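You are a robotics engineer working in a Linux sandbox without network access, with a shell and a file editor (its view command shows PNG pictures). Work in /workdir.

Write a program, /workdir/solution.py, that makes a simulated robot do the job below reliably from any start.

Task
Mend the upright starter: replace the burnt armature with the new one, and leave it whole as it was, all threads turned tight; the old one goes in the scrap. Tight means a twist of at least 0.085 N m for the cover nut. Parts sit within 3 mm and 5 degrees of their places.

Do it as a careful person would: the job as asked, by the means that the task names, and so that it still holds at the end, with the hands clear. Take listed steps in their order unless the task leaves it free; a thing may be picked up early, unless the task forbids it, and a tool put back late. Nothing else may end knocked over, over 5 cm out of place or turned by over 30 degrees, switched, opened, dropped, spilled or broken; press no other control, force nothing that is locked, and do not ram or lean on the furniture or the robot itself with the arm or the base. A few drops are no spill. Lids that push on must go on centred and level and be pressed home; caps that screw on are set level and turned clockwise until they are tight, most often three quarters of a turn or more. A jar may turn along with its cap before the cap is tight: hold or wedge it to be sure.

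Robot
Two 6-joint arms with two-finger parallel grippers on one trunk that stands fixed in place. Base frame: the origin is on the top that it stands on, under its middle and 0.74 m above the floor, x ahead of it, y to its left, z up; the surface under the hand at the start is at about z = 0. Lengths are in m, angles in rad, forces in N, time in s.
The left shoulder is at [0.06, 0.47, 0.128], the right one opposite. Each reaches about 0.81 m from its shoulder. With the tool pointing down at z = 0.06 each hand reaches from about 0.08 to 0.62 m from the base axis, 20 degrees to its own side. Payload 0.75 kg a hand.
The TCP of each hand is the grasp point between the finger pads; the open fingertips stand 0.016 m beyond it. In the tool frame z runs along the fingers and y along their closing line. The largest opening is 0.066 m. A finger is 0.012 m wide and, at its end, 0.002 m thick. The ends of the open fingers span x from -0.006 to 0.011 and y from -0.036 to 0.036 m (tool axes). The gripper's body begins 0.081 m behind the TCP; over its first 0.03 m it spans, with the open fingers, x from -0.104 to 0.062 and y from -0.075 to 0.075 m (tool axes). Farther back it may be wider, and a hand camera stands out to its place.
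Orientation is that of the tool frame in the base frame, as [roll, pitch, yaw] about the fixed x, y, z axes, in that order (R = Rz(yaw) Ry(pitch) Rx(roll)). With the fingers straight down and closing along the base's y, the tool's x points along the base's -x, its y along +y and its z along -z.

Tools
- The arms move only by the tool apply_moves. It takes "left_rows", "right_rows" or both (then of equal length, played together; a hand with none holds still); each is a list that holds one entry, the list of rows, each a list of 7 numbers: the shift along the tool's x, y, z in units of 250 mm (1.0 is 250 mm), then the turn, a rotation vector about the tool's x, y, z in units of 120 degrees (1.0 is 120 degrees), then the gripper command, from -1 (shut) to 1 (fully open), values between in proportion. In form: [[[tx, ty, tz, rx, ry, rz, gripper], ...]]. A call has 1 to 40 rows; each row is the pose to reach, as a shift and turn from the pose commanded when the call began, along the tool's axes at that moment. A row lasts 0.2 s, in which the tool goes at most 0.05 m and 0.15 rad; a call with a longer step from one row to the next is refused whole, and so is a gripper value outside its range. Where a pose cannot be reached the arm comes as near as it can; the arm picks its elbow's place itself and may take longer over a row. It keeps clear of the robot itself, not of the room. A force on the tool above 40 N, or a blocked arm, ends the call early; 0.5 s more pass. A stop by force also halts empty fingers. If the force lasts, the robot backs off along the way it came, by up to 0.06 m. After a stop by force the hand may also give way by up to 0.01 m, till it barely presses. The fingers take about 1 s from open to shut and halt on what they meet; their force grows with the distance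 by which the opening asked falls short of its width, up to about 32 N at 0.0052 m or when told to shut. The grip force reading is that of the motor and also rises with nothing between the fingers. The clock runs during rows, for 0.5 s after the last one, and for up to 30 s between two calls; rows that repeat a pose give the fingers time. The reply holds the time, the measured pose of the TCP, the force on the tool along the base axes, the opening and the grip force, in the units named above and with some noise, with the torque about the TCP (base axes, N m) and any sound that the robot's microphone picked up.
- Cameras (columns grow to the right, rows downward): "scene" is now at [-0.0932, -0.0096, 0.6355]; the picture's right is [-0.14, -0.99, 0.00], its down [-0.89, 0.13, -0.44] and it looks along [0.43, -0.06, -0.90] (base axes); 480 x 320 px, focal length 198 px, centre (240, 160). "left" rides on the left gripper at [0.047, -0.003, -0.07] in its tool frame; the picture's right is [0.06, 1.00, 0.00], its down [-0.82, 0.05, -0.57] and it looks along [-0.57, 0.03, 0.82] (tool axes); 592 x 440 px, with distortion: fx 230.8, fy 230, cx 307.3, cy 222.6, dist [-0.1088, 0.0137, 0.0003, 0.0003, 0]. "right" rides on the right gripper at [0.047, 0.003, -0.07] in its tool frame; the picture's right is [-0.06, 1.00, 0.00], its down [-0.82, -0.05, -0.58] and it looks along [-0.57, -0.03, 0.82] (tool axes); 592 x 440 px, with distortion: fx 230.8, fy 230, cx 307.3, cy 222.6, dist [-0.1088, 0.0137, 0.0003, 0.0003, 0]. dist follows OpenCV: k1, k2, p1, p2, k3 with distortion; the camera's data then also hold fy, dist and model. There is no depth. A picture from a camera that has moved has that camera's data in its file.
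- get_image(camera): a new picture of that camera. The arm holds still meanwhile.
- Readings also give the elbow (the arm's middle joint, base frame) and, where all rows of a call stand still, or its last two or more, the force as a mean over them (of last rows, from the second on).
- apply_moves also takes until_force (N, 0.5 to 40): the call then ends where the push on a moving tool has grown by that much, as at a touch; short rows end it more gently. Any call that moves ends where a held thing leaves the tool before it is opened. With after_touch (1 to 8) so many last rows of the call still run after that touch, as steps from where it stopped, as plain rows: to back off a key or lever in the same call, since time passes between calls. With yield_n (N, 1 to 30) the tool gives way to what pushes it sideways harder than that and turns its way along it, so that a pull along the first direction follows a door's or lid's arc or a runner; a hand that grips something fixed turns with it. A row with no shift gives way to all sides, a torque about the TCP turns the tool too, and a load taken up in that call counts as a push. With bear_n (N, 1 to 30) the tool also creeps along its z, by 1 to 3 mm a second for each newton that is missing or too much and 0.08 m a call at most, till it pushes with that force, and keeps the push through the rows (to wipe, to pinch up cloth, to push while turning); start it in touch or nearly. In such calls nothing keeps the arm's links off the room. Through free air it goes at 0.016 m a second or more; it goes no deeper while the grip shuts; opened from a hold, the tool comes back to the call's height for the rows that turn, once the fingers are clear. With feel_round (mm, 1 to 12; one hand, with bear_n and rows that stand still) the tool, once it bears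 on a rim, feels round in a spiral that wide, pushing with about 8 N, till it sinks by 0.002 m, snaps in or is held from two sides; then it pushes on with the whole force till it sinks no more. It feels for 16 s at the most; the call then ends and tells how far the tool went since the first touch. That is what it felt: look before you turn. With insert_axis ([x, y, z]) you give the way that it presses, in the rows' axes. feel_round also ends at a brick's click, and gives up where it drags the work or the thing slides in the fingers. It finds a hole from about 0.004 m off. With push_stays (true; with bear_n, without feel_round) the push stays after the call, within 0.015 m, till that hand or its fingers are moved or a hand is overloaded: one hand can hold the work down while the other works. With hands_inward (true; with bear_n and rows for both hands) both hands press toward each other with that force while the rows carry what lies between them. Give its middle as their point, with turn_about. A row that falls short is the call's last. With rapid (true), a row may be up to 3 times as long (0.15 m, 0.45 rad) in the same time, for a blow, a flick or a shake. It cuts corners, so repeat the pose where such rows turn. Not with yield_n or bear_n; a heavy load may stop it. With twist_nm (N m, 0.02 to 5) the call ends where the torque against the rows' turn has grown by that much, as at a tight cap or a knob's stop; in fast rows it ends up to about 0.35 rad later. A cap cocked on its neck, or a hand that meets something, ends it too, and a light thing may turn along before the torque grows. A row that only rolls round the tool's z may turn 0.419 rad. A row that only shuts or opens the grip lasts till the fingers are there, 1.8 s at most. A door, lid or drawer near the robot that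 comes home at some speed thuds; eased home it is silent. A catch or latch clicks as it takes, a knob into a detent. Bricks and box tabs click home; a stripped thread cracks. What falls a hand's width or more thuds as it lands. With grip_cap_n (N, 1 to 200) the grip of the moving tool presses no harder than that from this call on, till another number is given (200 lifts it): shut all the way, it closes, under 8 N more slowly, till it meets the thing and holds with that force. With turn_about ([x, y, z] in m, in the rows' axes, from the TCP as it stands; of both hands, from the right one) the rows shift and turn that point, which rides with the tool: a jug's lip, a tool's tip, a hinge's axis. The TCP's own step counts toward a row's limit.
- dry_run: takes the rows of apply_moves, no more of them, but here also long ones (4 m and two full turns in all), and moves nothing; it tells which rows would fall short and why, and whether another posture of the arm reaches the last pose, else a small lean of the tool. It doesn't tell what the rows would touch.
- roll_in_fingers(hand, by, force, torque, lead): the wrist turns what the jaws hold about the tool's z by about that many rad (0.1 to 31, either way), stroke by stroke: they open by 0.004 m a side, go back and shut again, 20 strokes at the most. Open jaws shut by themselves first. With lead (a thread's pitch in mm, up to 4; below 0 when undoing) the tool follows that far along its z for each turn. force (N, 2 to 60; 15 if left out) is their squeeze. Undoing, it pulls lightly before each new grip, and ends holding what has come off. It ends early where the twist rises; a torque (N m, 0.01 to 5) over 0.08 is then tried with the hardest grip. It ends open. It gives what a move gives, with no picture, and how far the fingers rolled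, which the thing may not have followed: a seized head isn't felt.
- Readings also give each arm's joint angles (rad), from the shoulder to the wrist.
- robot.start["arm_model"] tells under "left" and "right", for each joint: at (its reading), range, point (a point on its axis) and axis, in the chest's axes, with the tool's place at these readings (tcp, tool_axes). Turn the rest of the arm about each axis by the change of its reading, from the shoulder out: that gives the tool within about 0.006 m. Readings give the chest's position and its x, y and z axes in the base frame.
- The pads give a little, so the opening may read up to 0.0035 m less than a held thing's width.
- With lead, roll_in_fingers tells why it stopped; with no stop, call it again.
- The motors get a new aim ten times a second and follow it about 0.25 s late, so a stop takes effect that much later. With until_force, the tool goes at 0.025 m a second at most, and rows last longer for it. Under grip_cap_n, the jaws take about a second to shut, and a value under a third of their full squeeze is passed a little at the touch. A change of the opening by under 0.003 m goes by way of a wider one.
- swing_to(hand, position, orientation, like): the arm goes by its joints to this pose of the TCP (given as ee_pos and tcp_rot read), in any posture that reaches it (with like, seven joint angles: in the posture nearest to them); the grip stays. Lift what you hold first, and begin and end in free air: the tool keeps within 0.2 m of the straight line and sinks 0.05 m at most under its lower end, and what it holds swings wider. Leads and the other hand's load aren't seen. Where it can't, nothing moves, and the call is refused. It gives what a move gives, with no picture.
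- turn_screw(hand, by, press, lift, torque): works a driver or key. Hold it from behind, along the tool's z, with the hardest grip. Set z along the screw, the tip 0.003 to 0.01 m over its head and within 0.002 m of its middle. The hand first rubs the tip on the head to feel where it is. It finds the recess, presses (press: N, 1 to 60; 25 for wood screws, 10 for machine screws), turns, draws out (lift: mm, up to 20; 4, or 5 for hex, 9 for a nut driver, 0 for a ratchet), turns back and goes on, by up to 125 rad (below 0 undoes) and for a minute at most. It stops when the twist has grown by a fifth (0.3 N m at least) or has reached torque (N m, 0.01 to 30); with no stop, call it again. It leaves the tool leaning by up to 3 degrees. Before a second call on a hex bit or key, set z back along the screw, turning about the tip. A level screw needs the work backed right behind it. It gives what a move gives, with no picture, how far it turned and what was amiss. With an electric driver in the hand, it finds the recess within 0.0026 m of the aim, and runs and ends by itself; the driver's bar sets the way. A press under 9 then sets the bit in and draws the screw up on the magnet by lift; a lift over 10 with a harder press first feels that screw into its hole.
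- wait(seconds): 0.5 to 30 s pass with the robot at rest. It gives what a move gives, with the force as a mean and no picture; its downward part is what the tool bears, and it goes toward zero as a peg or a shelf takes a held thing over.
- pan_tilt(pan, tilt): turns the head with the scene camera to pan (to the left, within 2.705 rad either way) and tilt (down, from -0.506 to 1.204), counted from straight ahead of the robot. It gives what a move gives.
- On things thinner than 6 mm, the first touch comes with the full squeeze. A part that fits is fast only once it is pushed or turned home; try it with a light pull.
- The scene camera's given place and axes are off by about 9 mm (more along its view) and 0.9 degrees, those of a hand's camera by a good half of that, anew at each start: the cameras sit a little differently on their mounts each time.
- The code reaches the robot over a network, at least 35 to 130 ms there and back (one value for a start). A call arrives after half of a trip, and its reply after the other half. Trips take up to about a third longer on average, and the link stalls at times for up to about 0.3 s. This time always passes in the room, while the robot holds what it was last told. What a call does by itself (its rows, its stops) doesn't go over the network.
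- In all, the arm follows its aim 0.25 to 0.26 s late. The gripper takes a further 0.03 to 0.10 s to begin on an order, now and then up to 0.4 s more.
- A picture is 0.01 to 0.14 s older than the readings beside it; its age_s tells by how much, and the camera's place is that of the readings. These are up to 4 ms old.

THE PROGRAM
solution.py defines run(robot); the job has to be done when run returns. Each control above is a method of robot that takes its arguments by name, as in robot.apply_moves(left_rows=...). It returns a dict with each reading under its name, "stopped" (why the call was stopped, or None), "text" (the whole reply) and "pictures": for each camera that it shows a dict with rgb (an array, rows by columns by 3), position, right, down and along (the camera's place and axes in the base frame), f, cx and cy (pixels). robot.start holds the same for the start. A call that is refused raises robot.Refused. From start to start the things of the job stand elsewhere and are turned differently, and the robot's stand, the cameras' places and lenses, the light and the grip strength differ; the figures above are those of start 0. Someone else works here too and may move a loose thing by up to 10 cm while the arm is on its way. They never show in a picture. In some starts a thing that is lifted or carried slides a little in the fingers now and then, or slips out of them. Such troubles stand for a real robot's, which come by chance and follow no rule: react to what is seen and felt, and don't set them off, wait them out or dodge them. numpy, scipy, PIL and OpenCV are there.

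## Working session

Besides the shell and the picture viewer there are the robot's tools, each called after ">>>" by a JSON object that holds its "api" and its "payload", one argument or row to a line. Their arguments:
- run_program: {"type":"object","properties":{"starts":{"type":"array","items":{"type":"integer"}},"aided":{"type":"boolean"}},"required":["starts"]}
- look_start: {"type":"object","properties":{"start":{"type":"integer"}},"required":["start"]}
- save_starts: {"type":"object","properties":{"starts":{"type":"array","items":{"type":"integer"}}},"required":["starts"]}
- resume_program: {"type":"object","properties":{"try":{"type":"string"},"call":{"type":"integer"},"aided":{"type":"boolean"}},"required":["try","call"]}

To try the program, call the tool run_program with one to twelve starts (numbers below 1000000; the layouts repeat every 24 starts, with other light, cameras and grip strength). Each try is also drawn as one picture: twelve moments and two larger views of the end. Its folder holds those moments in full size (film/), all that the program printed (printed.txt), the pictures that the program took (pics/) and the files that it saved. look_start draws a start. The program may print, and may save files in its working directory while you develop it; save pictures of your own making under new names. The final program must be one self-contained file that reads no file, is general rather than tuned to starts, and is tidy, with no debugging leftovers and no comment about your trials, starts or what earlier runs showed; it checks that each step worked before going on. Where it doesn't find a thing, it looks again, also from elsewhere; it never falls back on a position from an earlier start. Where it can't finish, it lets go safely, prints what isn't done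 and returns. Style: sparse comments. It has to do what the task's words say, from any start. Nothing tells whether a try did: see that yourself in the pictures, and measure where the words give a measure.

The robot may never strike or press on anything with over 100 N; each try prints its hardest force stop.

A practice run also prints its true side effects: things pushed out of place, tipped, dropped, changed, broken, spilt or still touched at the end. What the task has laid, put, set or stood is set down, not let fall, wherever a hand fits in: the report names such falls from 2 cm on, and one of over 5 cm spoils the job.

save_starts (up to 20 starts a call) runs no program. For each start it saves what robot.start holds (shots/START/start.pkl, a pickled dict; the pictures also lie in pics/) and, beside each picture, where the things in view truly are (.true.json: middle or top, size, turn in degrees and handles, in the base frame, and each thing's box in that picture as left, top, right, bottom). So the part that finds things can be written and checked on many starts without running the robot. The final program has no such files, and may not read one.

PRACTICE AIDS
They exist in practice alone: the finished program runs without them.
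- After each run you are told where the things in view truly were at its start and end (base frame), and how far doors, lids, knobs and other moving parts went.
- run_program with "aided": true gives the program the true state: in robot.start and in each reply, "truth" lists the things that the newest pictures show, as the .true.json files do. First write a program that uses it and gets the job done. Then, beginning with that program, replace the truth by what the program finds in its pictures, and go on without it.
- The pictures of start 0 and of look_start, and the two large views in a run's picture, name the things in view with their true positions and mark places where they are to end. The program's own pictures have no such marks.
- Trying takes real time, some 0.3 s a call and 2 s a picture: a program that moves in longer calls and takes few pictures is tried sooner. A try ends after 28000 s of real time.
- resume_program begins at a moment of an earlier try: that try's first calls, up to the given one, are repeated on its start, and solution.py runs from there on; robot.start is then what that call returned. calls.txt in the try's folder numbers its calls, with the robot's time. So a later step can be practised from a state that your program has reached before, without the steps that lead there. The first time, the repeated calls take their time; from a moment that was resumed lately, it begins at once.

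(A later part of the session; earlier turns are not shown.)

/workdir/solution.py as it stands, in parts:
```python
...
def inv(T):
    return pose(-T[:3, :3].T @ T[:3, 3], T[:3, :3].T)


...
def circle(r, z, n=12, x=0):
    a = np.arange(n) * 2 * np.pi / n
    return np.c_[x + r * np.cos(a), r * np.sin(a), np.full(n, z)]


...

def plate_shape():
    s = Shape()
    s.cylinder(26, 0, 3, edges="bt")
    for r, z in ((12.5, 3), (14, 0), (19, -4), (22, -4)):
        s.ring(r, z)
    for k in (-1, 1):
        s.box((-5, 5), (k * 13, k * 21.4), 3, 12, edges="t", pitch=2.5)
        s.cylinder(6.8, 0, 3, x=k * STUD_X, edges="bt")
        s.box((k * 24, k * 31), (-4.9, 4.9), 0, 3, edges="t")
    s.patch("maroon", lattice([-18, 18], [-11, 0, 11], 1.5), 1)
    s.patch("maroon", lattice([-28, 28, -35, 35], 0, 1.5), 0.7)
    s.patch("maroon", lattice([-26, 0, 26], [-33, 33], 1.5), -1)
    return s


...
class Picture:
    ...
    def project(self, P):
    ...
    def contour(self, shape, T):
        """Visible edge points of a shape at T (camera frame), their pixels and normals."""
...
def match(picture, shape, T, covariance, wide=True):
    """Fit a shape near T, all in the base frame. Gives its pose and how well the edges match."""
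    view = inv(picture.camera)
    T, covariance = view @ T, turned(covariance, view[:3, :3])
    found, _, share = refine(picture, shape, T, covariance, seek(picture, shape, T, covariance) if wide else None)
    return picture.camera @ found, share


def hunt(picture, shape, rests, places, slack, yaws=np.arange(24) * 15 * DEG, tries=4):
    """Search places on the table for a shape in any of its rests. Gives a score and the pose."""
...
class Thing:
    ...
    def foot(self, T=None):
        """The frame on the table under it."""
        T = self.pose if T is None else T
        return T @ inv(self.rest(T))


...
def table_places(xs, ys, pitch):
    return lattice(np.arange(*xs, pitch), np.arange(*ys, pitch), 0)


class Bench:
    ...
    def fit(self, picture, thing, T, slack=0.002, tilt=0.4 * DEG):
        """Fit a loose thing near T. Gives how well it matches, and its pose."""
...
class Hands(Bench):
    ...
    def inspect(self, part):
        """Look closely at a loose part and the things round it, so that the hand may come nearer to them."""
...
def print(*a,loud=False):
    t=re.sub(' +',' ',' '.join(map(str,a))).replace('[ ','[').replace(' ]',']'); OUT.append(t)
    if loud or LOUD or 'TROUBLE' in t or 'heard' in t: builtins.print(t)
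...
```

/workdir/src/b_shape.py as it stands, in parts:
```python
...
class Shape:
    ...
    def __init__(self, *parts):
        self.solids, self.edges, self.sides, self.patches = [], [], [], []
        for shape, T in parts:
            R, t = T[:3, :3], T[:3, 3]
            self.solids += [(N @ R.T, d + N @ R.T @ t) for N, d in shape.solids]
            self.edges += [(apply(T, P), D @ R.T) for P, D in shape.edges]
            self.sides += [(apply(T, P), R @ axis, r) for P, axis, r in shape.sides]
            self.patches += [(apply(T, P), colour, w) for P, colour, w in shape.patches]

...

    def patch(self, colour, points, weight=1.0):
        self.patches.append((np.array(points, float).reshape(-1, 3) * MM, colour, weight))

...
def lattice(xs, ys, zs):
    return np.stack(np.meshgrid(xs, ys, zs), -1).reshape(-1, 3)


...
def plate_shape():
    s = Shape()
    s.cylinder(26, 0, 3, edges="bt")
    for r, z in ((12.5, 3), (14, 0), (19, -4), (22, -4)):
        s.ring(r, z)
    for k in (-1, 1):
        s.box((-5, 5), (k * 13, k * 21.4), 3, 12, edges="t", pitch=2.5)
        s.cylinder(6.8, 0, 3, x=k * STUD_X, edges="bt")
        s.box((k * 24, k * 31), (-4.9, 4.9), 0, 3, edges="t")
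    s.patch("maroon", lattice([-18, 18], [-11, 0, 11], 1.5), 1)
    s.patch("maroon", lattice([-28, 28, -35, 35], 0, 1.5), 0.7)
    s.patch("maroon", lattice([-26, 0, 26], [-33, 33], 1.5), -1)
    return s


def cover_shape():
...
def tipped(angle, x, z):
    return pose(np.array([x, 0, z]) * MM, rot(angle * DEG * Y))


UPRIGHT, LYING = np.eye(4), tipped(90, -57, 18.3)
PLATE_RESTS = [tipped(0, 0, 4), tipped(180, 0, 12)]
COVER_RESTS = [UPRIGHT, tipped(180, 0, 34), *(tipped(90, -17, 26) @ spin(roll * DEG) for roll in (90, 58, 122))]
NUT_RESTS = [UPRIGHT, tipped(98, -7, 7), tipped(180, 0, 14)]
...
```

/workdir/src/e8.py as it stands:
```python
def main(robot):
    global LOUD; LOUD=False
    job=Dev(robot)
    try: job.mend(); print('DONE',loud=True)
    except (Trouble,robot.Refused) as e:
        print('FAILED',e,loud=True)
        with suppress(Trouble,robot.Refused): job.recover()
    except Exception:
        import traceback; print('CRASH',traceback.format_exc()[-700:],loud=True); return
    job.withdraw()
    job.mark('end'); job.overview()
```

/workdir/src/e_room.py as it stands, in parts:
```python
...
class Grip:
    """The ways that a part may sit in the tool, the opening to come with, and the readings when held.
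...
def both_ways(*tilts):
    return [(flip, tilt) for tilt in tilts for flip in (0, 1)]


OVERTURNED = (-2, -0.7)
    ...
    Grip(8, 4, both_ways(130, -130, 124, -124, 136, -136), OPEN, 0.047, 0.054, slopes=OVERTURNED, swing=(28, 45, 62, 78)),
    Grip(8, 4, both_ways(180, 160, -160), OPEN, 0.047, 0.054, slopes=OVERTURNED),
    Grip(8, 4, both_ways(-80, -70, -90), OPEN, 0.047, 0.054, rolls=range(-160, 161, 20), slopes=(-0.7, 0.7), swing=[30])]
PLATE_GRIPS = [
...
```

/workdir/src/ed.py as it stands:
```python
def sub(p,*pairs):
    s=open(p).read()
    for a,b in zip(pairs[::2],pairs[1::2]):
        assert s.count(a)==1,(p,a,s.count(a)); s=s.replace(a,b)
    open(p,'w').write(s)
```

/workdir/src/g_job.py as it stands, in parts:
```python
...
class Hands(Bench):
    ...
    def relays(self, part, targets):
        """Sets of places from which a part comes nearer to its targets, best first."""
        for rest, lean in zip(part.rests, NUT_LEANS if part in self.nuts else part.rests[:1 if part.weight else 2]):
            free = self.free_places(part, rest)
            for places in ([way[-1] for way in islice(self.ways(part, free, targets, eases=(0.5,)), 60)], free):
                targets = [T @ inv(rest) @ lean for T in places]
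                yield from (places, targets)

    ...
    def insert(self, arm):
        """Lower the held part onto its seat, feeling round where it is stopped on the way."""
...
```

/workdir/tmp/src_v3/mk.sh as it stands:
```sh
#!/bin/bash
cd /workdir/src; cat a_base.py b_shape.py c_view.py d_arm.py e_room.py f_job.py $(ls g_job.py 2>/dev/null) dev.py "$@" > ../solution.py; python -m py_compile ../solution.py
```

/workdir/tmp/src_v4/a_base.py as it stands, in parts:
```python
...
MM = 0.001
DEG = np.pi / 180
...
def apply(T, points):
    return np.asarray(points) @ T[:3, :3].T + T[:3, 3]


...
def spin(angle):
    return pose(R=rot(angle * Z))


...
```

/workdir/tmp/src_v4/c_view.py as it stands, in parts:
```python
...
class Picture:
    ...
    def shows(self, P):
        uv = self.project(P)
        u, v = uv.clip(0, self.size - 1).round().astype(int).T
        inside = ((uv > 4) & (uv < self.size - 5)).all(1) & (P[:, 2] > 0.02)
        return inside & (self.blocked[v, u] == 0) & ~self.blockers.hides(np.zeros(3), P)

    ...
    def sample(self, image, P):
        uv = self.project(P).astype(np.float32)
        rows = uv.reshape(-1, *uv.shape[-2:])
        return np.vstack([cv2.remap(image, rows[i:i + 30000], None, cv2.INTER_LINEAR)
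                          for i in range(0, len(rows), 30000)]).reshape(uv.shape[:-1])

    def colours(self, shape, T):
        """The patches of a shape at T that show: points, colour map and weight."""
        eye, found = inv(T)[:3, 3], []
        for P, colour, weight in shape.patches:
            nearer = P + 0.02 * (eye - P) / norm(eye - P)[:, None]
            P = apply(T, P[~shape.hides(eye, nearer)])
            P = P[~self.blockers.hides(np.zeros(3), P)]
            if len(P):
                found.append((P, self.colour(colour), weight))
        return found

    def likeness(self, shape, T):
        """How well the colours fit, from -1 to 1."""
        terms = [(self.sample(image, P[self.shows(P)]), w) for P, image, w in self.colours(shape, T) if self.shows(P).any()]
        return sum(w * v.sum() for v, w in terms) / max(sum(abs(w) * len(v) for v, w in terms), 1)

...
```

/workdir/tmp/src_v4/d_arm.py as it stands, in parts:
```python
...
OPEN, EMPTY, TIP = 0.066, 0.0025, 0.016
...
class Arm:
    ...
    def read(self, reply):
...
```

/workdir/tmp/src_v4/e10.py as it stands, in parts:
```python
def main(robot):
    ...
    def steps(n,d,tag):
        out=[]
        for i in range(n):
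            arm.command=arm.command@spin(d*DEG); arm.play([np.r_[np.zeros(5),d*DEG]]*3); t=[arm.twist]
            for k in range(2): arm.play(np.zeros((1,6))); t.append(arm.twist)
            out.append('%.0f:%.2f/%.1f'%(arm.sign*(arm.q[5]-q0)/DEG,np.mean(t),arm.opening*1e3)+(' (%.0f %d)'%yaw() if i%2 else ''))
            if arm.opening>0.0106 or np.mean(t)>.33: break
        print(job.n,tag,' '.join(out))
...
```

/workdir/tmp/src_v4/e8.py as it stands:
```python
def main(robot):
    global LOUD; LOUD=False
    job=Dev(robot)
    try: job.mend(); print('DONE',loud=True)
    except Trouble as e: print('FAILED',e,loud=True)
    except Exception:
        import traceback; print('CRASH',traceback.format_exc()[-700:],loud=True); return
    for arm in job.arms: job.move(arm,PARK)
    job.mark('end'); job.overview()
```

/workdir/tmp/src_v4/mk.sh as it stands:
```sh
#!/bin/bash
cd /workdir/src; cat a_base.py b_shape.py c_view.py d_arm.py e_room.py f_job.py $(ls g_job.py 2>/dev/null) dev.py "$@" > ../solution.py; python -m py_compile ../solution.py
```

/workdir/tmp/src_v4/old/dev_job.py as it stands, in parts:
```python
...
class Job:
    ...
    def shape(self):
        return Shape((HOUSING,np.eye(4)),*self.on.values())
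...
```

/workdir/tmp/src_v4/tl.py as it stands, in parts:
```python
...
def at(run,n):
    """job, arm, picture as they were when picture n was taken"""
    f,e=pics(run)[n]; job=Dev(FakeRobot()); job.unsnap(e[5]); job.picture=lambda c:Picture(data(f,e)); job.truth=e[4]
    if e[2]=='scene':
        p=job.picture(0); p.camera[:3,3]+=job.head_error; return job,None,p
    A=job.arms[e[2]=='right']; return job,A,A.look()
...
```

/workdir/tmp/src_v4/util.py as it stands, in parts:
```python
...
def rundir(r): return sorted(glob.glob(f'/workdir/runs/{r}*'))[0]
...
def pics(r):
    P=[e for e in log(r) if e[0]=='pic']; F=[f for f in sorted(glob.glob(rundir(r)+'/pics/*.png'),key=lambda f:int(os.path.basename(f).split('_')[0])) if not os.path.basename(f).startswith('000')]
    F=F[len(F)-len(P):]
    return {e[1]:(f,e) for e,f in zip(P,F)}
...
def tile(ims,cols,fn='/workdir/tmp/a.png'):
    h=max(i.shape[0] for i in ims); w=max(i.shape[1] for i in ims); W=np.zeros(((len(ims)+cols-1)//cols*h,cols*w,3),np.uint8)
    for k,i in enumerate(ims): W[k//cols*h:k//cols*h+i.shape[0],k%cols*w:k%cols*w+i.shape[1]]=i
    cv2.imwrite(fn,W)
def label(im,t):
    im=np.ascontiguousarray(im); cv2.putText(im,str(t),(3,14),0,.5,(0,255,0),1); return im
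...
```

```bash
cd /workdir/src; ./mk.sh e8.py; cat > t42.py <<'EOF'
from tl import *
import solution,re,time; solution.LOUD=False
from builtins import print
from multiprocessing import Pool
def one(a):
    run,n,name,old=a
    job,A,pic=at(run,n); th=job.cover if 'cover' in name else job.plate
    if th.pose is None: return None
    places=th.foot()[:3,3]+table_places((-0.02,0.021),(-0.02,0.021),0.002)
    t0=time.time(); s0=job.fit(pic,th,th.pose)[0]
    S=[job.fit(pic,th,hunt(pic,th.shape,[r],places,0.002,tries=3)[1])[0] for r in th.rests]
    return run,n,name,old,round(s0,2),np.round(S,2).tolist(),round(time.time()-t0)
jobs=[]
for run in ['023_start%d'%k for k in range(96,108)]+['022_start46','022_start35']:
    seen=set()
    for l in open(rundir(run)+'/out.txt'):
        m=re.match(r'(\d+) spot (end cover|brush plate) (\S+)',l)
        if m and (m[1],m[2]) not in seen and int(m[1]) in pics(run): seen.add((m[1],m[2])); jobs.append((run,int(m[1]),m[2],float(m[3])))
print(len(jobs))
R=[r for r in Pool(2).map(one,jobs,1) if r]
for r in R:
    if r[0][:3]=='022' or max(r[5][1:])>max(r[4],r[5][0])-0.1 or r[4]<r[3]-0.05: print(*r)
for name in ('end cover','brush plate'):
    Q=[r for r in R if r[2]==name and r[0][:3]=='023']; print(name,len(Q),np.percentile([r[3] for r in Q],[0,10,50]),np.percentile([r[4] for r in Q],[0,10,50]),np.percentile([max(r[5][1:]) for r in Q],[50,90,100]),np.mean([r[6] for r in Q]))
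EOF
OMP_NUM_THREADS=1 timeout 560 python t42.py
```

```text
271
023_start102 376 end cover 0.01 0.0 [0.0, 0.0, 0.0, 0.0, 0.0] 5
022_start46 199 end cover 0.33 0.33 [0.29, 0.56, 0.24, 0.17, 0.2] 4
022_start46 203 end cover 0.27 0.27 [0.33, 0.63, 0.22, 0.18, 0.22] 4
022_start46 209 end cover 0.3 0.3 [0.26, 0.55, 0.3, 0.21, 0.19] 5
022_start46 213 end cover 0.19 0.19 [0.19, 0.19, 0.16, 0.23, 0.15] 4
022_start46 219 end cover 0.18 0.18 [0.15, 0.19, 0.21, 0.22, 0.2] 5
022_start46 223 end cover 0.1 0.1 [0.1, 0.17, 0.1, 0.13, 0.12] 4
022_start46 227 end cover 0.14 0.14 [0.14, 0.12, 0.15, 0.16, 0.18] 5
022_start46 234 end cover 0.17 0.17 [0.23, 0.3, 0.23, 0.23, 0.24] 5
022_start46 238 end cover 0.18 0.18 [0.17, 0.23, 0.2, 0.28, 0.17] 4
022_start46 242 end cover 0.05 0.05 [0.05, 0.08, 0.1, 0.07, 0.15] 4
022_start46 246 end cover 0.06 0.0 [0.0, 0.0, 0.0, 0.0, 0.0] 5
022_start46 250 end cover 0.1 0.1 [0.13, 0.13, 0.17, 0.17, 0.16] 3
022_start46 272 brush plate 0.49 0.49 [0.5, 0.33] 2
022_start46 339 brush plate 0.48 0.48 [0.48, 0.33] 1
022_start46 378 end cover 0.29 0.29 [0.32, 0.64, 0.28, 0.22, 0.21] 4
022_start46 382 end cover 0.3 0.3 [0.35, 0.55, 0.21, 0.17, 0.19] 4
022_start46 386 end cover 0.3 0.3 [0.31, 0.53, 0.21, 0.21, 0.14] 4
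022_start46 392 end cover 0.29 0.29 [0.32, 0.56, 0.23, 0.2, 0.16] 4
022_start46 396 end cover 0.19 0.19 [0.18, 0.21, 0.17, 0.2, 0.2] 4
022_start46 402 end cover 0.16 0.16 [0.15, 0.21, 0.2, 0.42, 0.17] 4
022_start46 406 end cover 0.14 0.14 [0.15, 0.15, 0.17, 0.16, 0.18] 4
022_start46 410 end cover 0.15 0.15 [0.15, 0.15, 0.15, 0.22, 0.2] 5
022_start46 416 end cover 0.11 0.08 [0.1, 0.11, 0.42, 0.12, 0.16] 5
022_start46 421 end cover 0.2 0.2 [0.17, 0.19, 0.16, 0.2, 0.19] 4
022_start46 425 end cover 0.17 0.17 [0.16, 0.25, 0.21, 0.26, 0.33] 3
022_start46 433 end cover 0.08 0.08 [0.09, 0.11, 0.15, 0.09, 0.11] 3
022_start46 439 end cover 0.32 0.32 [0.32, 0.65, 0.22, 0.2, 0.23] 5
022_start46 443 end cover 0.32 0.32 [0.27, 0.55, 0.22, 0.2, 0.22] 4
022_start46 447 end cover 0.26 0.26 [0.33, 0.63, 0.19, 0.23, 0.25] 3
022_start46 453 end cover 0.25 0.25 [0.29, 0.55, 0.21, 0.15, 0.15] 4
022_start46 457 end cover 0.2 0.2 [0.19, 0.28, 0.17, 0.18, 0.2] 4
022_start46 463 end cover 0.17 0.17 [0.2, 0.2, 0.21, 0.31, 0.21] 4
022_start46 467 end cover 0.14 0.14 [0.12, 0.12, 0.18, 0.19, 0.12] 4
022_start46 471 end cover 0.07 0.07 [0.09, 0.11, 0.11, 0.09, 0.07] 4
022_start46 479 end cover 0.16 0.16 [0.2, 0.21, 0.26, 0.19, 0.25] 5
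022_start46 484 end cover 0.16 0.16 [0.16, 0.26, 0.24, 0.28, 0.33] 4
022_start46 488 end cover 0.06 0.06 [0.06, 0.09, 0.1, 0.04, 0.06] 4
022_start46 492 end cover 0.14 0.14 [0.15, 0.19, 0.2, 0.17, 0.17] 5
022_start46 496 end cover 0.08 0.08 [0.11, 0.13, 0.12, 0.11, 0.12] 3
022_start46 502 end cover 0.17 0.17 [0.34, 0.66, 0.29, 0.24, 0.29] 5
022_start46 506 end cover 0.3 0.3 [0.31, 0.56, 0.21, 0.17, 0.23] 4
022_start46 510 end cover 0.27 0.27 [0.34, 0.65, 0.21, 0.23, 0.25] 5
022_start46 516 end cover 0.3 0.3 [0.34, 0.59, 0.25, 0.23, 0.32] 3
022_start46 520 end cover 0.19 0.19 [0.17, 0.22, 0.16, 0.25, 0.21] 4
022_start46 526 end cover 0.16 0.16 [0.16, 0.2, 0.22, 0.21, 0.18] 5
022_start46 530 end cover 0.11 0.11 [0.08, 0.13, 0.18, 0.16, 0.19] 4
022_start46 534 end cover 0.14 0.14 [0.14, 0.14, 0.16, 0.21, 0.18] 5
022_start46 541 end cover 0.19 0.19 [0.19, 0.2, 0.17, 0.12, 0.19] 4
022_start46 545 end cover 0.16 0.16 [0.16, 0.23, 0.2, 0.29, 0.28] 3
022_start46 553 end cover 0.08 0.08 [0.11, 0.14, 0.07, 0.11, 0.11] 3
022_start46 559 end cover 0.32 0.32 [0.32, 0.66, 0.33, 0.21, 0.23] 6
022_start46 563 end cover 0.3 0.3 [0.25, 0.46, 0.21, 0.15, 0.18] 5
022_start46 567 end cover 0.32 0.32 [0.33, 0.53, 0.21, 0.18, 0.14] 6
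022_start46 573 end cover 0.32 0.32 [0.33, 0.58, 0.22, 0.21, 0.31] 4
022_start46 577 end cover 0.18 0.18 [0.18, 0.19, 0.19, 0.26, 0.22] 4
022_start46 583 end cover 0.18 0.18 [0.14, 0.2, 0.26, 0.29, 0.19] 5
022_start46 587 end cover 0.09 0.09 [0.07, 0.16, 0.11, 0.12, 0.15] 3
022_start46 591 end cover 0.14 0.14 [0.14, 0.19, 0.15, 0.2, 0.2] 5
022_start46 597 end cover 0.12 0.12 [0.08, 0.1, 0.4, 0.14, 0.11] 5
022_start46 602 end cover 0.15 0.15 [0.11, 0.14, 0.21, 0.19, 0.17] 4
022_start46 606 end cover 0.15 0.15 [0.18, 0.26, 0.22, 0.23, 0.21] 4
022_start46 610 end cover 0.06 0.06 [0.06, 0.09, 0.09, 0.09, 0.09] 4
022_start46 616 end cover 0.08 0.08 [0.12, 0.13, 0.13, 0.11, 0.13] 3
022_start46 622 end cover 0.3 0.3 [0.35, 0.65, 0.35, 0.21, 0.28] 4
022_start46 626 end cover 0.26 0.26 [0.3, 0.52, 0.2, 0.16, 0.12] 5
022_start46 630 end cover 0.27 0.27 [0.33, 0.61, 0.2, 0.21, 0.24] 3
022_start46 636 end cover 0.29 0.29 [0.28, 0.54, 0.2, 0.24, 0.16] 4
022_start46 640 end cover 0.19 0.19 [0.19, 0.25, 0.15, 0.25, 0.22] 4
022_start46 646 end cover 0.16 0.16 [0.15, 0.19, 0.18, 0.27, 0.2] 4
022_start46 650 end cover 0.15 0.15 [0.13, 0.1, 0.13, 0.16, 0.08] 3
022_start46 654 end cover 0.14 0.14 [0.13, 0.12, 0.15, 0.21, 0.19] 4
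022_start46 661 end cover 0.18 0.18 [0.15, 0.15, 0.19, 0.19, 0.19] 4
022_start46 665 end cover 0.16 0.16 [0.15, 0.23, 0.23, 0.27, 0.33] 3
022_start46 669 end cover 0.05 0.05 [0.06, 0.07, 0.07, 0.07, 0.01] 3
022_start46 675 end cover 0.1 0.1 [0.13, 0.14, 0.12, 0.13, 0.11] 3
022_start46 681 end cover 0.31 0.31 [0.34, 0.66, 0.33, 0.2, 0.24] 4
022_start46 685 end cover 0.3 0.3 [0.3, 0.53, 0.19, 0.17, 0.18] 4
022_start46 689 end cover 0.29 0.29 [0.34, 0.67, 0.22, 0.23, 0.24] 4
022_start46 695 end cover 0.32 0.32 [0.31, 0.57, 0.23, 0.23, 0.21] 3
022_start46 699 end cover 0.19 0.19 [0.19, 0.24, 0.17, 0.2, 0.24] 4
022_start46 705 end cover 0.18 0.18 [0.13, 0.19, 0.23, 0.47, 0.18] 4
022_start46 709 end cover 0.07 0.07 [0.07, 0.15, 0.13, 0.19, 0.12] 3
022_start46 713 end cover 0.15 0.15 [0.16, 0.14, 0.14, 0.23, 0.17] 4
022_start46 719 end cover 0.12 0.12 [0.11, 0.13, 0.11, 0.11, 0.42] 4
022_start46 725 end cover 0.18 0.18 [0.2, 0.18, 0.26, 0.38, 0.2] 3
022_start46 730 end cover 0.16 0.16 [0.15, 0.24, 0.25, 0.28, 0.29] 3
022_start46 734 end cover 0.06 0.06 [0.05, 0.1, 0.07, 0.08, 0.04] 3
022_start46 740 end cover 0.08 0.08 [0.12, 0.14, 0.14, 0.18, 0.11] 3
022_start46 746 end cover 0.17 0.17 [0.34, 0.65, 0.3, 0.22, 0.22] 4
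022_start46 750 end cover 0.28 0.28 [0.25, 0.44, 0.22, 0.16, 0.2] 4
022_start46 754 end cover 0.27 0.27 [0.34, 0.67, 0.22, 0.23, 0.25] 3
022_start46 760 end cover 0.31 0.31 [0.32, 0.55, 0.26, 0.24, 0.2] 3
022_start46 764 end cover 0.19 0.19 [0.16, 0.27, 0.14, 0.16, 0.22] 3
022_start46 770 end cover 0.16 0.16 [0.13, 0.19, 0.26, 0.21, 0.2] 4
022_start46 774 end cover 0.13 0.13 [0.12, 0.16, 0.16, 0.16, 0.17] 3
022_start46 778 end cover 0.14 0.14 [0.14, 0.17, 0.15, 0.21, 0.19] 4
022_start46 783 end cover 0.1 0.09 [0.13, 0.18, 0.12, 0.12, 0.14] 3
022_start46 787 end cover 0.17 0.17 [0.22, 0.29, 0.24, 0.23, 0.23] 3
022_start46 791 end cover 0.17 0.17 [0.13, 0.23, 0.23, 0.29, 0.28] 2
022_start46 795 end cover 0.06 0.06 [0.06, 0.09, 0.15, 0.12, 0.12] 3
022_start46 801 end cover 0.08 0.08 [0.11, 0.15, 0.12, 0.11, 0.11] 3
022_start46 807 end cover 0.17 0.17 [0.32, 0.62, 0.24, 0.17, 0.24] 5
022_start46 811 end cover 0.31 0.31 [0.3, 0.55, 0.21, 0.2, 0.21] 4
022_start46 815 end cover 0.27 0.27 [0.32, 0.64, 0.23, 0.19, 0.25] 3
022_start46 821 end cover 0.3 0.3 [0.31, 0.55, 0.21, 0.19, 0.22] 4
022_start46 825 end cover 0.18 0.18 [0.16, 0.25, 0.17, 0.19, 0.24] 5
022_start46 831 end cover 0.1 0.0 [0.04, 0.14, 0.0, 0.14, 0.17] 3
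022_start46 835 end cover 0.07 0.07 [0.08, 0.09, 0.1, 0.13, 0.18] 4
022_start46 839 end cover 0.14 0.14 [0.14, 0.2, 0.17, 0.21, 0.2] 3
022_start46 846 end cover 0.16 0.16 [0.12, 0.16, 0.19, 0.17, 0.22] 4
022_start46 850 end cover 0.15 0.15 [0.16, 0.23, 0.24, 0.27, 0.33] 3
022_start46 854 end cover 0.06 0.06 [0.06, 0.09, 0.1, 0.09, 0.02] 3
022_start46 860 end cover 0.07 0.07 [0.11, 0.12, 0.11, 0.07, 0.1] 3
022_start35 221 end cover 0.58 0.58 [0.57, 0.33, 0.12, 0.12, 0.2] 4
022_start35 238 brush plate 0.55 0.55 [0.55, 0.38] 1
022_start35 342 brush plate 0.56 0.56 [0.56, 0.41] 1
022_start35 360 brush plate 0.45 0.45 [0.45, 0.47] 1
022_start35 363 brush plate 0.4 0.4 [0.41, 0.47] 1
022_start35 369 brush plate 0.51 0.51 [0.51, 0.53] 1
022_start35 373 brush plate 0.47 0.47 [0.46, 0.52] 1
022_start35 516 brush plate 0.47 0.47 [0.47, 0.5] 1
022_start35 518 brush plate 0.45 0.45 [0.45, 0.48] 1
022_start35 666 brush plate 0.3 0.3 [0.3, 0.35] 1
022_start35 671 brush plate 0.4 0.4 [0.4, 0.46] 1
022_start35 674 brush plate 0.31 0.31 [0.32, 0.31] 2
022_start35 679 brush plate 0.43 0.43 [0.44, 0.49] 1
022_start35 682 brush plate 0.3 0.3 [0.3, 0.31] 2
022_start35 687 brush plate 0.41 0.41 [0.41, 0.46] 1
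022_start35 690 brush plate 0.33 0.33 [0.34, 0.34] 1
022_start35 695 brush plate 0.4 0.4 [0.4, 0.46] 1
022_start35 699 brush plate 0.38 0.38 [0.39, 0.45] 1
022_start35 703 brush plate 0.32 0.32 [0.41, 0.33] 2
022_start35 707 brush plate 0.42 0.42 [0.42, 0.48] 1
022_start35 710 brush plate 0.34 0.34 [0.34, 0.35] 2
022_start35 715 brush plate 0.42 0.42 [0.42, 0.47] 1
022_start35 718 brush plate 0.3 0.3 [0.31, 0.31] 1
022_start35 723 brush plate 0.4 0.4 [0.41, 0.46] 2
022_start35 727 brush plate 0.42 0.42 [0.42, 0.46] 1
022_start35 730 brush plate 0.32 0.32 [0.32, 0.31] 2
022_start35 735 brush plate 0.39 0.39 [0.39, 0.44] 1
022_start35 739 brush plate 0.41 0.41 [0.41, 0.46] 1
022_start35 744 brush plate 0.33 0.33 [0.34, 0.32] 1
022_start35 749 brush plate 0.41 0.41 [0.41, 0.47] 1
022_start35 752 brush plate 0.32 0.32 [0.33, 0.33] 1
022_start35 757 brush plate 0.41 0.41 [0.41, 0.46] 1
022_start35 760 brush plate 0.3 0.3 [0.31, 0.3] 1
022_start35 765 brush plate 0.41 0.41 [0.41, 0.47] 1
022_start35 768 brush plate 0.34 0.34 [0.34, 0.32] 1
022_start35 773 brush plate 0.41 0.41 [0.41, 0.46] 1
022_start35 776 brush plate 0.32 0.32 [0.33, 0.33] 1
022_start35 781 brush plate 0.41 0.41 [0.41, 0.47] 1
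022_start35 784 brush plate 0.32 0.32 [0.33, 0.32] 1
022_start35 789 brush plate 0.41 0.41 [0.42, 0.46] 1
022_start35 794 brush plate 0.32 0.32 [0.33, 0.32] 2
022_start35 799 brush plate 0.4 0.4 [0.4, 0.46] 1
022_start35 803 brush plate 0.39 0.39 [0.39, 0.45] 1
022_start35 807 brush plate 0.37 0.37 [0.36, 0.0] 2
022_start35 811 brush plate 0.2 0.2 [0.39, 0.43] 1
022_start35 815 brush plate 0.2 0.0 [0.0, 0.0] 2
022_start35 819 brush plate 0.31 0.31 [0.4, 0.46] 1
022_start35 822 brush plate 0.31 0.31 [0.31, 0.32] 1
022_start35 827 brush plate 0.4 0.4 [0.4, 0.44] 1
022_start35 831 brush plate 0.43 0.43 [0.43, 0.48] 1
022_start35 834 brush plate 0.32 0.32 [0.32, 0.31] 2
022_start35 839 brush plate 0.4 0.4 [0.4, 0.47] 1
022_start35 843 brush plate 0.41 0.41 [0.41, 0.46] 1
022_start35 846 brush plate 0.32 0.32 [0.33, 0.32] 2
022_start35 851 brush plate 0.42 0.42 [0.42, 0.47] 1
022_start35 854 brush plate 0.32 0.32 [0.34, 0.33] 2
022_start35 859 brush plate 0.43 0.43 [0.43, 0.48] 1
022_start35 862 brush plate 0.34 0.34 [0.35, 0.33] 1
022_start35 867 brush plate 0.4 0.4 [0.4, 0.45] 2
022_start35 871 brush plate 0.42 0.42 [0.42, 0.48] 1
022_start35 876 brush plate 0.32 0.32 [0.32, 0.33] 1
022_start35 881 brush plate 0.39 0.39 [0.39, 0.46] 1
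022_start35 885 brush plate 0.41 0.41 [0.42, 0.47] 1
022_start35 888 brush plate 0.3 0.3 [0.31, 0.29] 1
022_start35 893 brush plate 0.4 0.4 [0.4, 0.45] 1
022_start35 896 brush plate 0.35 0.35 [0.35, 0.34] 1
022_start35 901 brush plate 0.41 0.41 [0.4, 0.46] 1
022_start35 904 brush plate 0.29 0.29 [0.3, 0.29] 1
022_start35 909 brush plate 0.39 0.39 [0.39, 0.44] 1
022_start35 913 brush plate 0.37 0.37 [0.37, 0.42] 2
022_start35 917 brush plate 0.31 0.31 [0.31, 0.34] 1
022_start35 921 brush plate 0.38 0.38 [0.38, 0.43] 2
022_start35 925 brush plate 0.15 0.0 [0.0, 0.0] 1
022_start35 929 brush plate 0.37 0.37 [0.42, 0.46] 2
022_start35 935 brush plate 0.13 0.0 [0.21, 0.0] 2
022_start35 940 brush plate 0.15 0.0 [0.14, 0.0] 3
022_start35 944 brush plate 0.03 0.0 [0.0, 0.0] 1
022_start35 949 brush plate 0.04 0.0 [0.0, 0.0] 2
022_start35 956 brush plate 0.0 0.0 [0.0, 0.0] 2
022_start35 964 brush plate 0.31 0.31 [0.32, 0.31] 1
022_start35 969 brush plate 0.43 0.43 [0.42, 0.48] 1
022_start35 972 brush plate 0.3 0.3 [0.3, 0.31] 2
022_start35 977 brush plate 0.41 0.41 [0.41, 0.46] 1
022_start35 980 brush plate 0.31 0.31 [0.32, 0.32] 1
022_start35 985 brush plate 0.39 0.39 [0.39, 0.43] 1
022_start35 989 brush plate 0.41 0.41 [0.41, 0.46] 1
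022_start35 992 brush plate 0.32 0.32 [0.33, 0.33] 1
022_start35 997 brush plate 0.42 0.42 [0.42, 0.47] 1
022_start35 1000 brush plate 0.32 0.32 [0.32, 0.33] 1
022_start35 1005 brush plate 0.38 0.38 [0.38, 0.44] 1
022_start35 1009 brush plate 0.43 0.43 [0.43, 0.48] 1
022_start35 1012 brush plate 0.33 0.33 [0.33, 0.33] 1
022_start35 1017 brush plate 0.4 0.4 [0.4, 0.46] 1
022_start35 1021 brush plate 0.41 0.41 [0.42, 0.47] 1
end cover 28 [0.01 0.58 0.62] [0.   0.58 0.62] [0.32 0.38 0.39] 4.607142857142857
brush plate 23 [0.49 0.53 0.56] [0.49 0.53 0.56] [0.39 0.46 0.47] 1.3478260869565217
```

```bash
cd /workdir/src; cat > t43.py <<'EOF'
from tl import *
import solution; solution.LOUD=False
from builtins import print
ims=[]
for run,n,k in (('022_start35',360,1),('022_start35',369,1),('022_start35',373,1),('022_start35',671,1),('022_start35',238,0),('022_start35',342,0)):
    job,A,pic=at(run,n); th=job.plate
    places=th.foot()[:3,3]+table_places((-0.02,0.021),(-0.02,0.021),0.002)
    sh,T=job.fit(pic,th,hunt(pic,th.shape,[th.rests[k]],places,0.002,tries=3)[1]); V=inv(pic.camera)@T
    P,uv,_=pic.contour(th.shape,V); c=pic.project(V[:3,3]).astype(int); s=4
    im=cv2.resize(pic.rgb[...,::-1],None,fx=s,fy=s,interpolation=cv2.INTER_CUBIC); im=(255*(im/255)**.75).astype(np.uint8); raw=im.copy()
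    for u,v in uv: cv2.circle(im,(int((u+.5)*s),int((v+.5)*s)),1,(0,255,0),-1)
    cut=lambda a:np.pad(a,((400,400),(400,400),(0,0)))[c[1]*s+200:c[1]*s+600,c[0]*s+160:c[0]*s+640][::-1,::-1]
    ims+=[label(cut(raw),'%d %.2f z%.1f'%(n,sh,th.foot(T)[2,3]*1e3)),cut(im)]
tile(ims,4)
EOF
python t43.py
```

```text
(no output)
```

View /workdir/tmp/a.png

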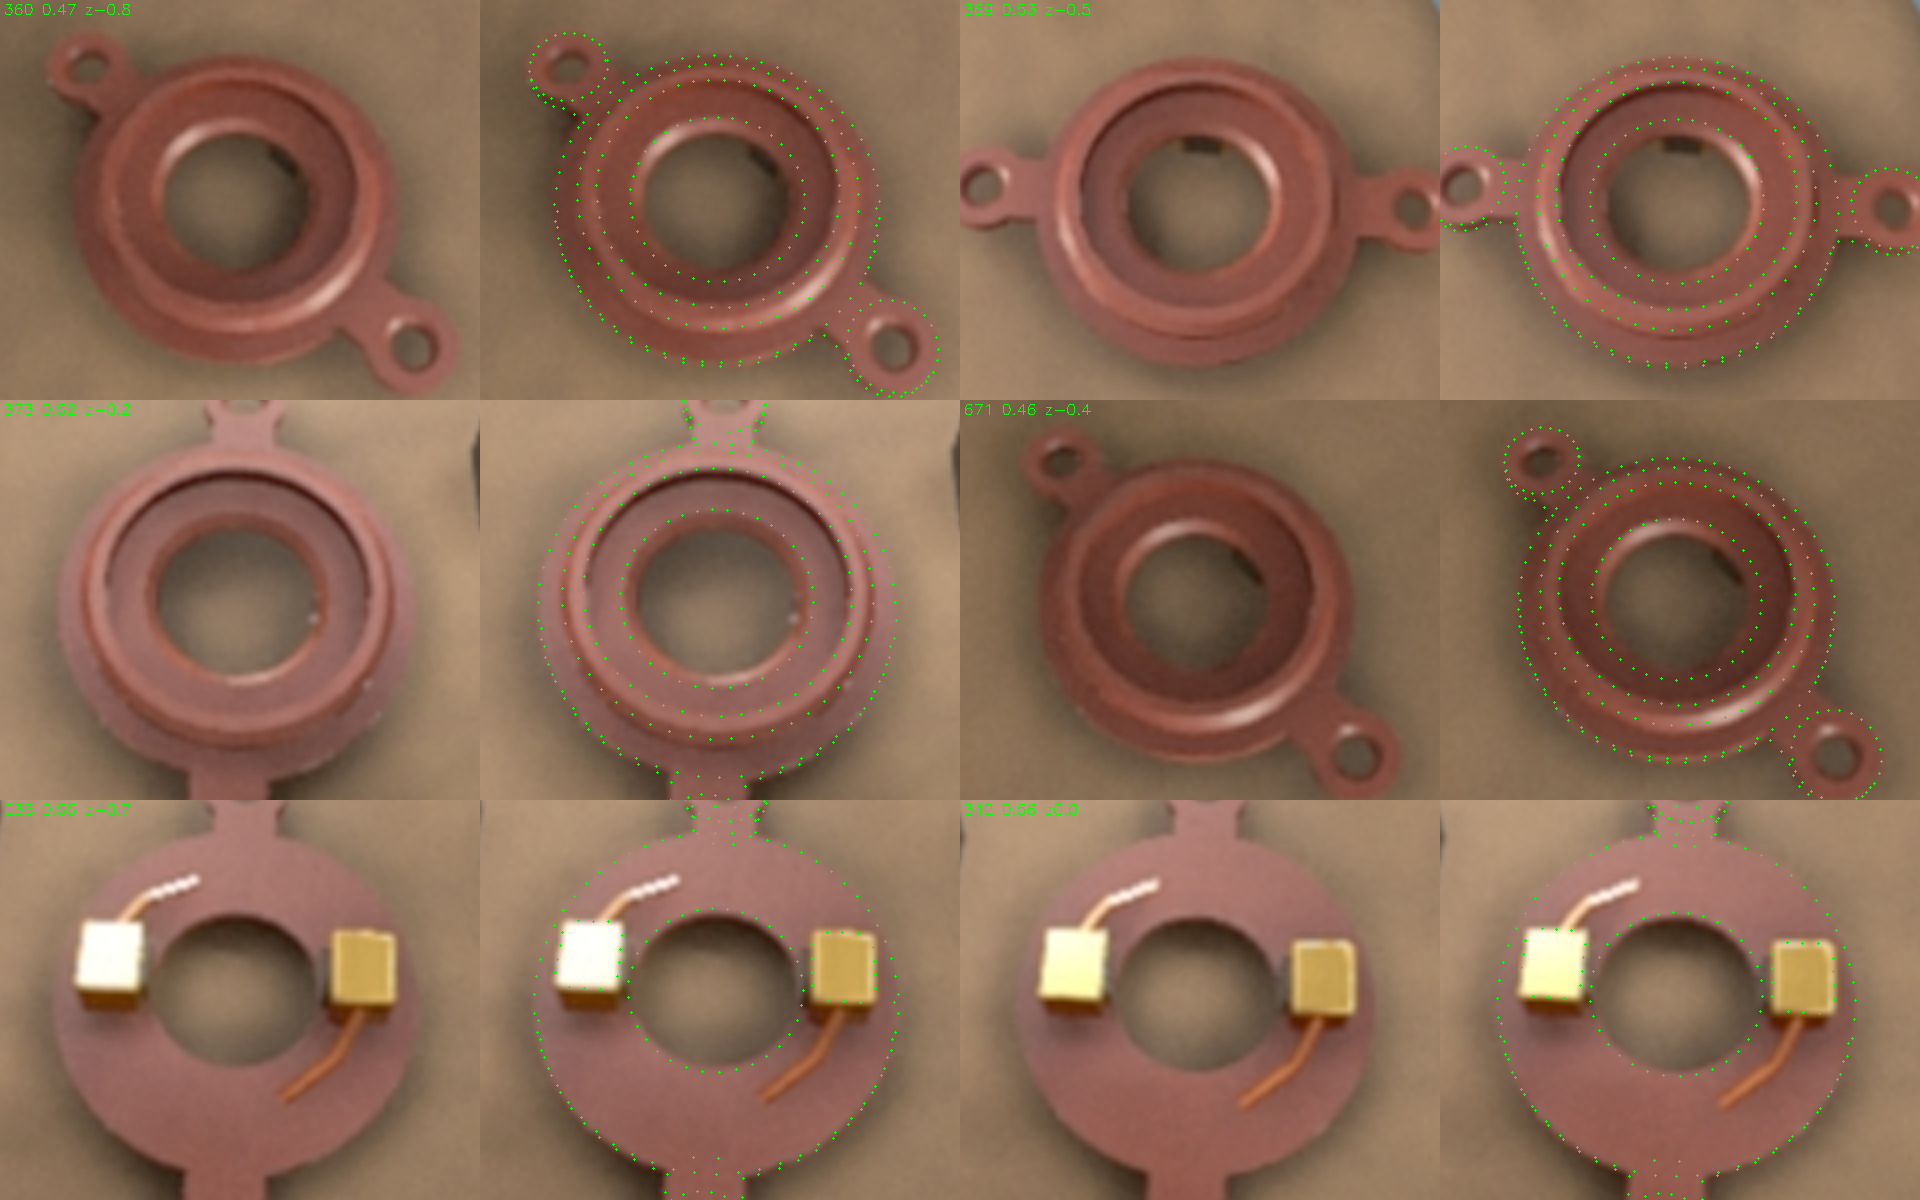

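```bash
cd /workdir/src; cat > /tmp/e.py <<'EOF'
import sys; sys.path.insert(0,'/workdir/src')
from ed import sub
sub('b_shape.py','''            self.patches += [(apply(T, P), colour, w) for P, colour, w in shape.patches]''','''            self.patches += [(apply(T, P), *rest) for P, *rest in shape.patches]''',
'''    def patch(self, colour, points, weight=1.0):
        self.patches.append((np.array(points, float).reshape(-1, 3) * MM, colour, weight))''',
'''    def patch(self, colour, points, weight=1.0, depth=20):
        """Points that show this colour, or don't if the weight is negative, from as deep as depth."""
        self.patches.append((np.array(points, float).reshape(-1, 3) * MM, colour, weight, depth * MM))''',
'''    s.patch("maroon", lattice([-26, 0, 26], [-33, 33], 1.5), -1)
''','''    s.patch("maroon", lattice([-26, 0, 26], [-33, 33], 1.5), -1)
    for z, weight in ((12, -2.5), (0, 2.5)):
        s.patch("maroon", lattice([-2, 2], [-19, -16, 16, 19], z), weight, depth=1)
''',
'''COVER_RESTS = [UPRIGHT, tipped(180, 0, 34), *(tipped(90, -17, 26) @ spin(roll * DEG) for roll in (90, 58, 122))]''',
'''COVER_RESTS = [UPRIGHT, tipped(180, 0, 34)]''')
sub('c_view.py','''        for P, colour, weight in shape.patches:
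            nearer = P + 0.02 * (eye - P)''','''        for P, colour, weight, depth in shape.patches:
            nearer = P + depth * (eye - P)''',
'''            for P, colour, weight in shape.patches:
                every''','''            for P, colour, weight, _ in shape.patches:
                every''')
sub('e_room.py','''    Grip(8, 4, both_ways(180, 160, -160), OPEN, 0.047, 0.054, slopes=OVERTURNED),
    Grip(8, 4, both_ways(-80, -70, -90), OPEN, 0.047, 0.054, rolls=range(-160, 161, 20), slopes=(-0.7, 0.7), swing=[30])]''',
'''    Grip(8, 4, both_ways(180, 160, -160), OPEN, 0.047, 0.054, slopes=OVERTURNED)]''')
sub('g_job.py','''part.rests[:1 if part.weight else 2]):''','''part.rests[:1 if part.weight else 2]):''')
EOF
python /tmp/e.py; grep -n "patches" *.py | grep -v "^[abc]_"; ./mk.sh e8.py
python - <<'EOF'
import re
s=open('/workdir/src/t42.py').read()
s=s.replace("for r in R:\n    if r[0][:3]=='022' or max(r[5][1:])>max(r[4],r[5][0])-0.1 or r[4]<r[3]-0.05: print(*r)\n","for r in R:\n    if r[0]=='022_start35' and r[1]<700 or r[0][:3]=='023' and (max(r[5][1:])>max(r[4],r[5][0])-0.1 or r[4]<r[3]-0.05): print(*r)\n").replace("['022_start46','022_start35']","['022_start35']").replace("and int(m[1]) in pics(run)","and int(m[1]) in pics(run) and int(m[1])<700 and 'plate' in m[2]").replace("for name in ('end cover','brush plate')","for name in ('brush plate',)")
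open('/workdir/src/t42.py','w').write(s)
EOF
OMP_NUM_THREADS=1 timeout 560 python t42.py
```

```text
40
022_start35 238 brush plate 0.55 0.55 [0.55, 0.15] 2
022_start35 342 brush plate 0.56 0.56 [0.56, 0.25] 2
022_start35 360 brush plate 0.45 0.0 [0.24, 0.47] 1
022_start35 363 brush plate 0.4 0.0 [0.17, 0.34] 2
022_start35 369 brush plate 0.51 0.0 [0.28, 0.53] 2
022_start35 373 brush plate 0.47 0.0 [0.2, 0.38] 2
022_start35 516 brush plate 0.47 0.0 [0.17, 0.33] 2
022_start35 518 brush plate 0.45 0.0 [0.17, 0.34] 2
022_start35 666 brush plate 0.3 0.0 [0.17, 0.27] 2
022_start35 671 brush plate 0.4 0.0 [0.2, 0.36] 1
022_start35 674 brush plate 0.31 0.0 [0.17, 0.22] 2
022_start35 679 brush plate 0.43 0.0 [0.23, 0.39] 2
022_start35 682 brush plate 0.3 0.0 [0.16, 0.23] 1
022_start35 687 brush plate 0.41 0.0 [0.23, 0.46] 2
022_start35 690 brush plate 0.33 0.0 [0.17, 0.25] 1
022_start35 695 brush plate 0.4 0.0 [0.23, 0.45] 2
022_start35 699 brush plate 0.38 0.0 [0.21, 0.45] 2
brush plate 23 [0.49 0.53 0.56] [0.49 0.53 0.56] [0.21 0.27 0.29] 2.0
```

```bash
cd /workdir/src; cat > /tmp/e.py <<'EOF'
import sys; sys.path.insert(0,'/workdir/src')
from ed import sub
sub('b_shape.py','''            self.patches += [(apply(T, P), *rest) for P, *rest in shape.patches]''','''            self.patches += [(apply(T, P), colour, w) for P, colour, w in shape.patches]''',
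'''    def patch(self, colour, points, weight=1.0, depth=20):
        """Points that show this colour, or don't if the weight is negative, from as deep as depth."""
        self.patches.append((np.array(points, float).reshape(-1, 3) * MM, colour, weight, depth * MM))''',
'''    def patch(self, colour, points, weight=1.0, mark=False):
        """A negative weight is for points not of this colour. A mark tells one face from the other."""
        (self.marks if mark else self.patches).append((np.array(points, float) * MM, colour, weight))''',
'weight, depth=1)','weight, mark=True)',
'self.solids, self.edges, self.sides, self.patches = [], [], [], []','self.solids, self.edges, self.sides, self.patches, self.marks = [], [], [], [], []')
sub('c_view.py','''    def colours(self, shape, T):
        """The patches of a shape at T that show: points, colour map and weight."""
        eye, found = inv(T)[:3, 3], []
        for P, colour, weight, depth in shape.patches:
''','''    def colours(self, shape, T, marks=False):
        """The patches of a shape at T that show: points, colour map and weight."""
        eye, found, depth = inv(T)[:3, 3], [], 0.001 if marks else 0.02
        for P, colour, weight in shape.marks if marks else shape.patches:
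''',
'''            for P, colour, weight, _ in shape.patches:''','''            for P, colour, weight in shape.patches:''',
'''        terms = [(self.sample(image, P[self.shows(P)]), w) for P, image, w in self.colours(shape, T) if self.shows(P).any()]
''','''        patches = self.colours(shape, T) + self.colours(shape, T, marks=True)
        terms = [(self.sample(image, P[self.shows(P)]), w) for P, image, w in patches if self.shows(P).any()]
''')
sub('g_job.py','''part.rests[:1 if part.weight else 2]):''','''part.rests[:1] if part.weight else part.rests):''')
EOF
python /tmp/e.py; ./mk.sh e8.py
OMP_NUM_THREADS=1 timeout 560 python t42.py
```

```text
40
022_start35 238 brush plate 0.55 0.55 [0.55, 0.17] 1
022_start35 342 brush plate 0.56 0.56 [0.56, 0.26] 1
022_start35 360 brush plate 0.45 0.0 [0.0, 0.47] 1
022_start35 363 brush plate 0.4 0.0 [0.0, 0.47] 2
022_start35 369 brush plate 0.51 0.0 [0.0, 0.53] 1
022_start35 373 brush plate 0.47 0.0 [0.0, 0.52] 2
022_start35 516 brush plate 0.47 0.0 [0.0, 0.5] 1
022_start35 518 brush plate 0.45 0.0 [0.0, 0.48] 1
022_start35 666 brush plate 0.3 0.0 [0.0, 0.35] 2
022_start35 671 brush plate 0.4 0.0 [0.0, 0.46] 1
022_start35 674 brush plate 0.31 0.0 [0.0, 0.31] 1
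022_start35 679 brush plate 0.43 0.0 [0.0, 0.49] 1
022_start35 682 brush plate 0.3 0.0 [0.0, 0.31] 2
022_start35 687 brush plate 0.41 0.0 [0.0, 0.46] 1
022_start35 690 brush plate 0.33 0.0 [0.0, 0.34] 2
022_start35 695 brush plate 0.4 0.0 [0.0, 0.46] 1
022_start35 699 brush plate 0.38 0.0 [0.0, 0.45] 1
brush plate 23 [0.49 0.53 0.56] [0.49 0.53 0.56] [0.23 0.28 0.3 ] 1.4782608695652173
```

```bash
cd /workdir/src; cat > t44.py <<'EOF'
from tl import *
import solution,inspect; solution.LOUD=False
from builtins import print
src=inspect.getsource(solution.plate_shape)
C=[(r,n,at(r,n)) for r,n in [('022_start35',k) for k in (360,363,369,373,666,671,674,682)]+[('022_start35',238),('022_start35',342)]]
base=[]
for r,n,(job,A,pic) in C:
    th=job.plate; places=th.foot()[:3,3]+table_places((-0.02,0.021),(-0.02,0.021),0.002)
    base.append(job.fit(pic,th,hunt(pic,th.shape,[th.rests[int(n>350)]],places,0.002,tries=3)[1])[1])
for v in ('(14, 0), (19, -4), (22, -4)','(14, 0), (19, -4)','(19, -4),','(12.5, 0), (19, -4)','(13, 0), (19, -4)','(12.5, 0),','(14, 0), (18.5, -4)','(14, 0), (19.5, -4)','(12.5, 0), (19, -4), (23, 0)'):
    g=dict(vars(solution)); exec(src.replace('(14, 0), (19, -4), (22, -4)',v),g); S=g['plate_shape'](); out=[]
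    for (r,n,(job,A,pic)),T in zip(C,base):
        job.plate.shape=S; s,F=job.fit(pic,job.plate,T); out.append('%.2f/%.1f'%(s,job.plate.foot(F)[2,3]*1e3))
    print(v,*out)
EOF
python t44.py
```

```text
(14, 0), (19, -4), (22, -4) 0.47/-0.9 0.32/-3.8 0.53/-0.5 0.52/-0.3 0.34/-6.0 0.46/-0.4 0.31/-4.7 0.31/-5.4 0.55/-0.7 0.57/0.0
(14, 0), (19, -4) 0.52/-0.6 0.52/-1.0 0.61/-0.4 0.58/-0.6 0.30/-5.8 0.50/-0.4 0.46/-0.8 0.43/-0.7 0.55/-0.7 0.57/0.0
(19, -4), 0.57/-0.4 0.56/-0.8 0.67/-0.2 0.61/-0.4 0.32/-5.6 0.55/-0.2 0.49/-0.7 0.47/-0.6 0.55/-0.7 0.57/0.0
(12.5, 0), (19, -4) 0.53/-0.4 0.51/-0.7 0.61/-0.3 0.55/-0.3 0.36/-5.8 0.50/-0.1 0.43/-0.8 0.35/-4.5 0.55/-0.7 0.57/0.0
(13, 0), (19, -4) 0.52/-0.2 0.51/-0.6 0.60/-0.1 0.56/-0.1 0.32/-5.9 0.50/0.1 0.35/-1.9 0.34/-4.4 0.55/-0.7 0.57/0.0
(12.5, 0), 0.49/-0.3 0.45/-0.4 0.57/-0.0 0.50/0.1 0.32/-7.0 0.45/-0.1 0.35/-4.1 0.33/-4.6 0.55/-0.7 0.57/0.0
(14, 0), (18.5, -4) 0.52/-0.2 0.46/-0.3 0.57/0.1 0.51/0.0 0.33/-4.0 0.48/-0.0 0.41/0.0 0.34/-3.3 0.55/-0.7 0.57/0.0
(14, 0), (19.5, -4) 0.45/-0.9 0.45/-1.7 0.51/-0.9 0.48/-1.3 0.32/-7.0 0.42/-0.9 0.37/-1.9 0.35/-2.0 0.55/-0.7 0.57/0.0
(12.5, 0), (19, -4), (23, 0) 0.48/-0.5 0.39/-4.9 0.57/-0.4 0.44/-4.6 0.35/-6.3 0.46/-0.1 0.36/-4.6 0.36/-4.9 0.55/-0.7 0.57/0.0
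```

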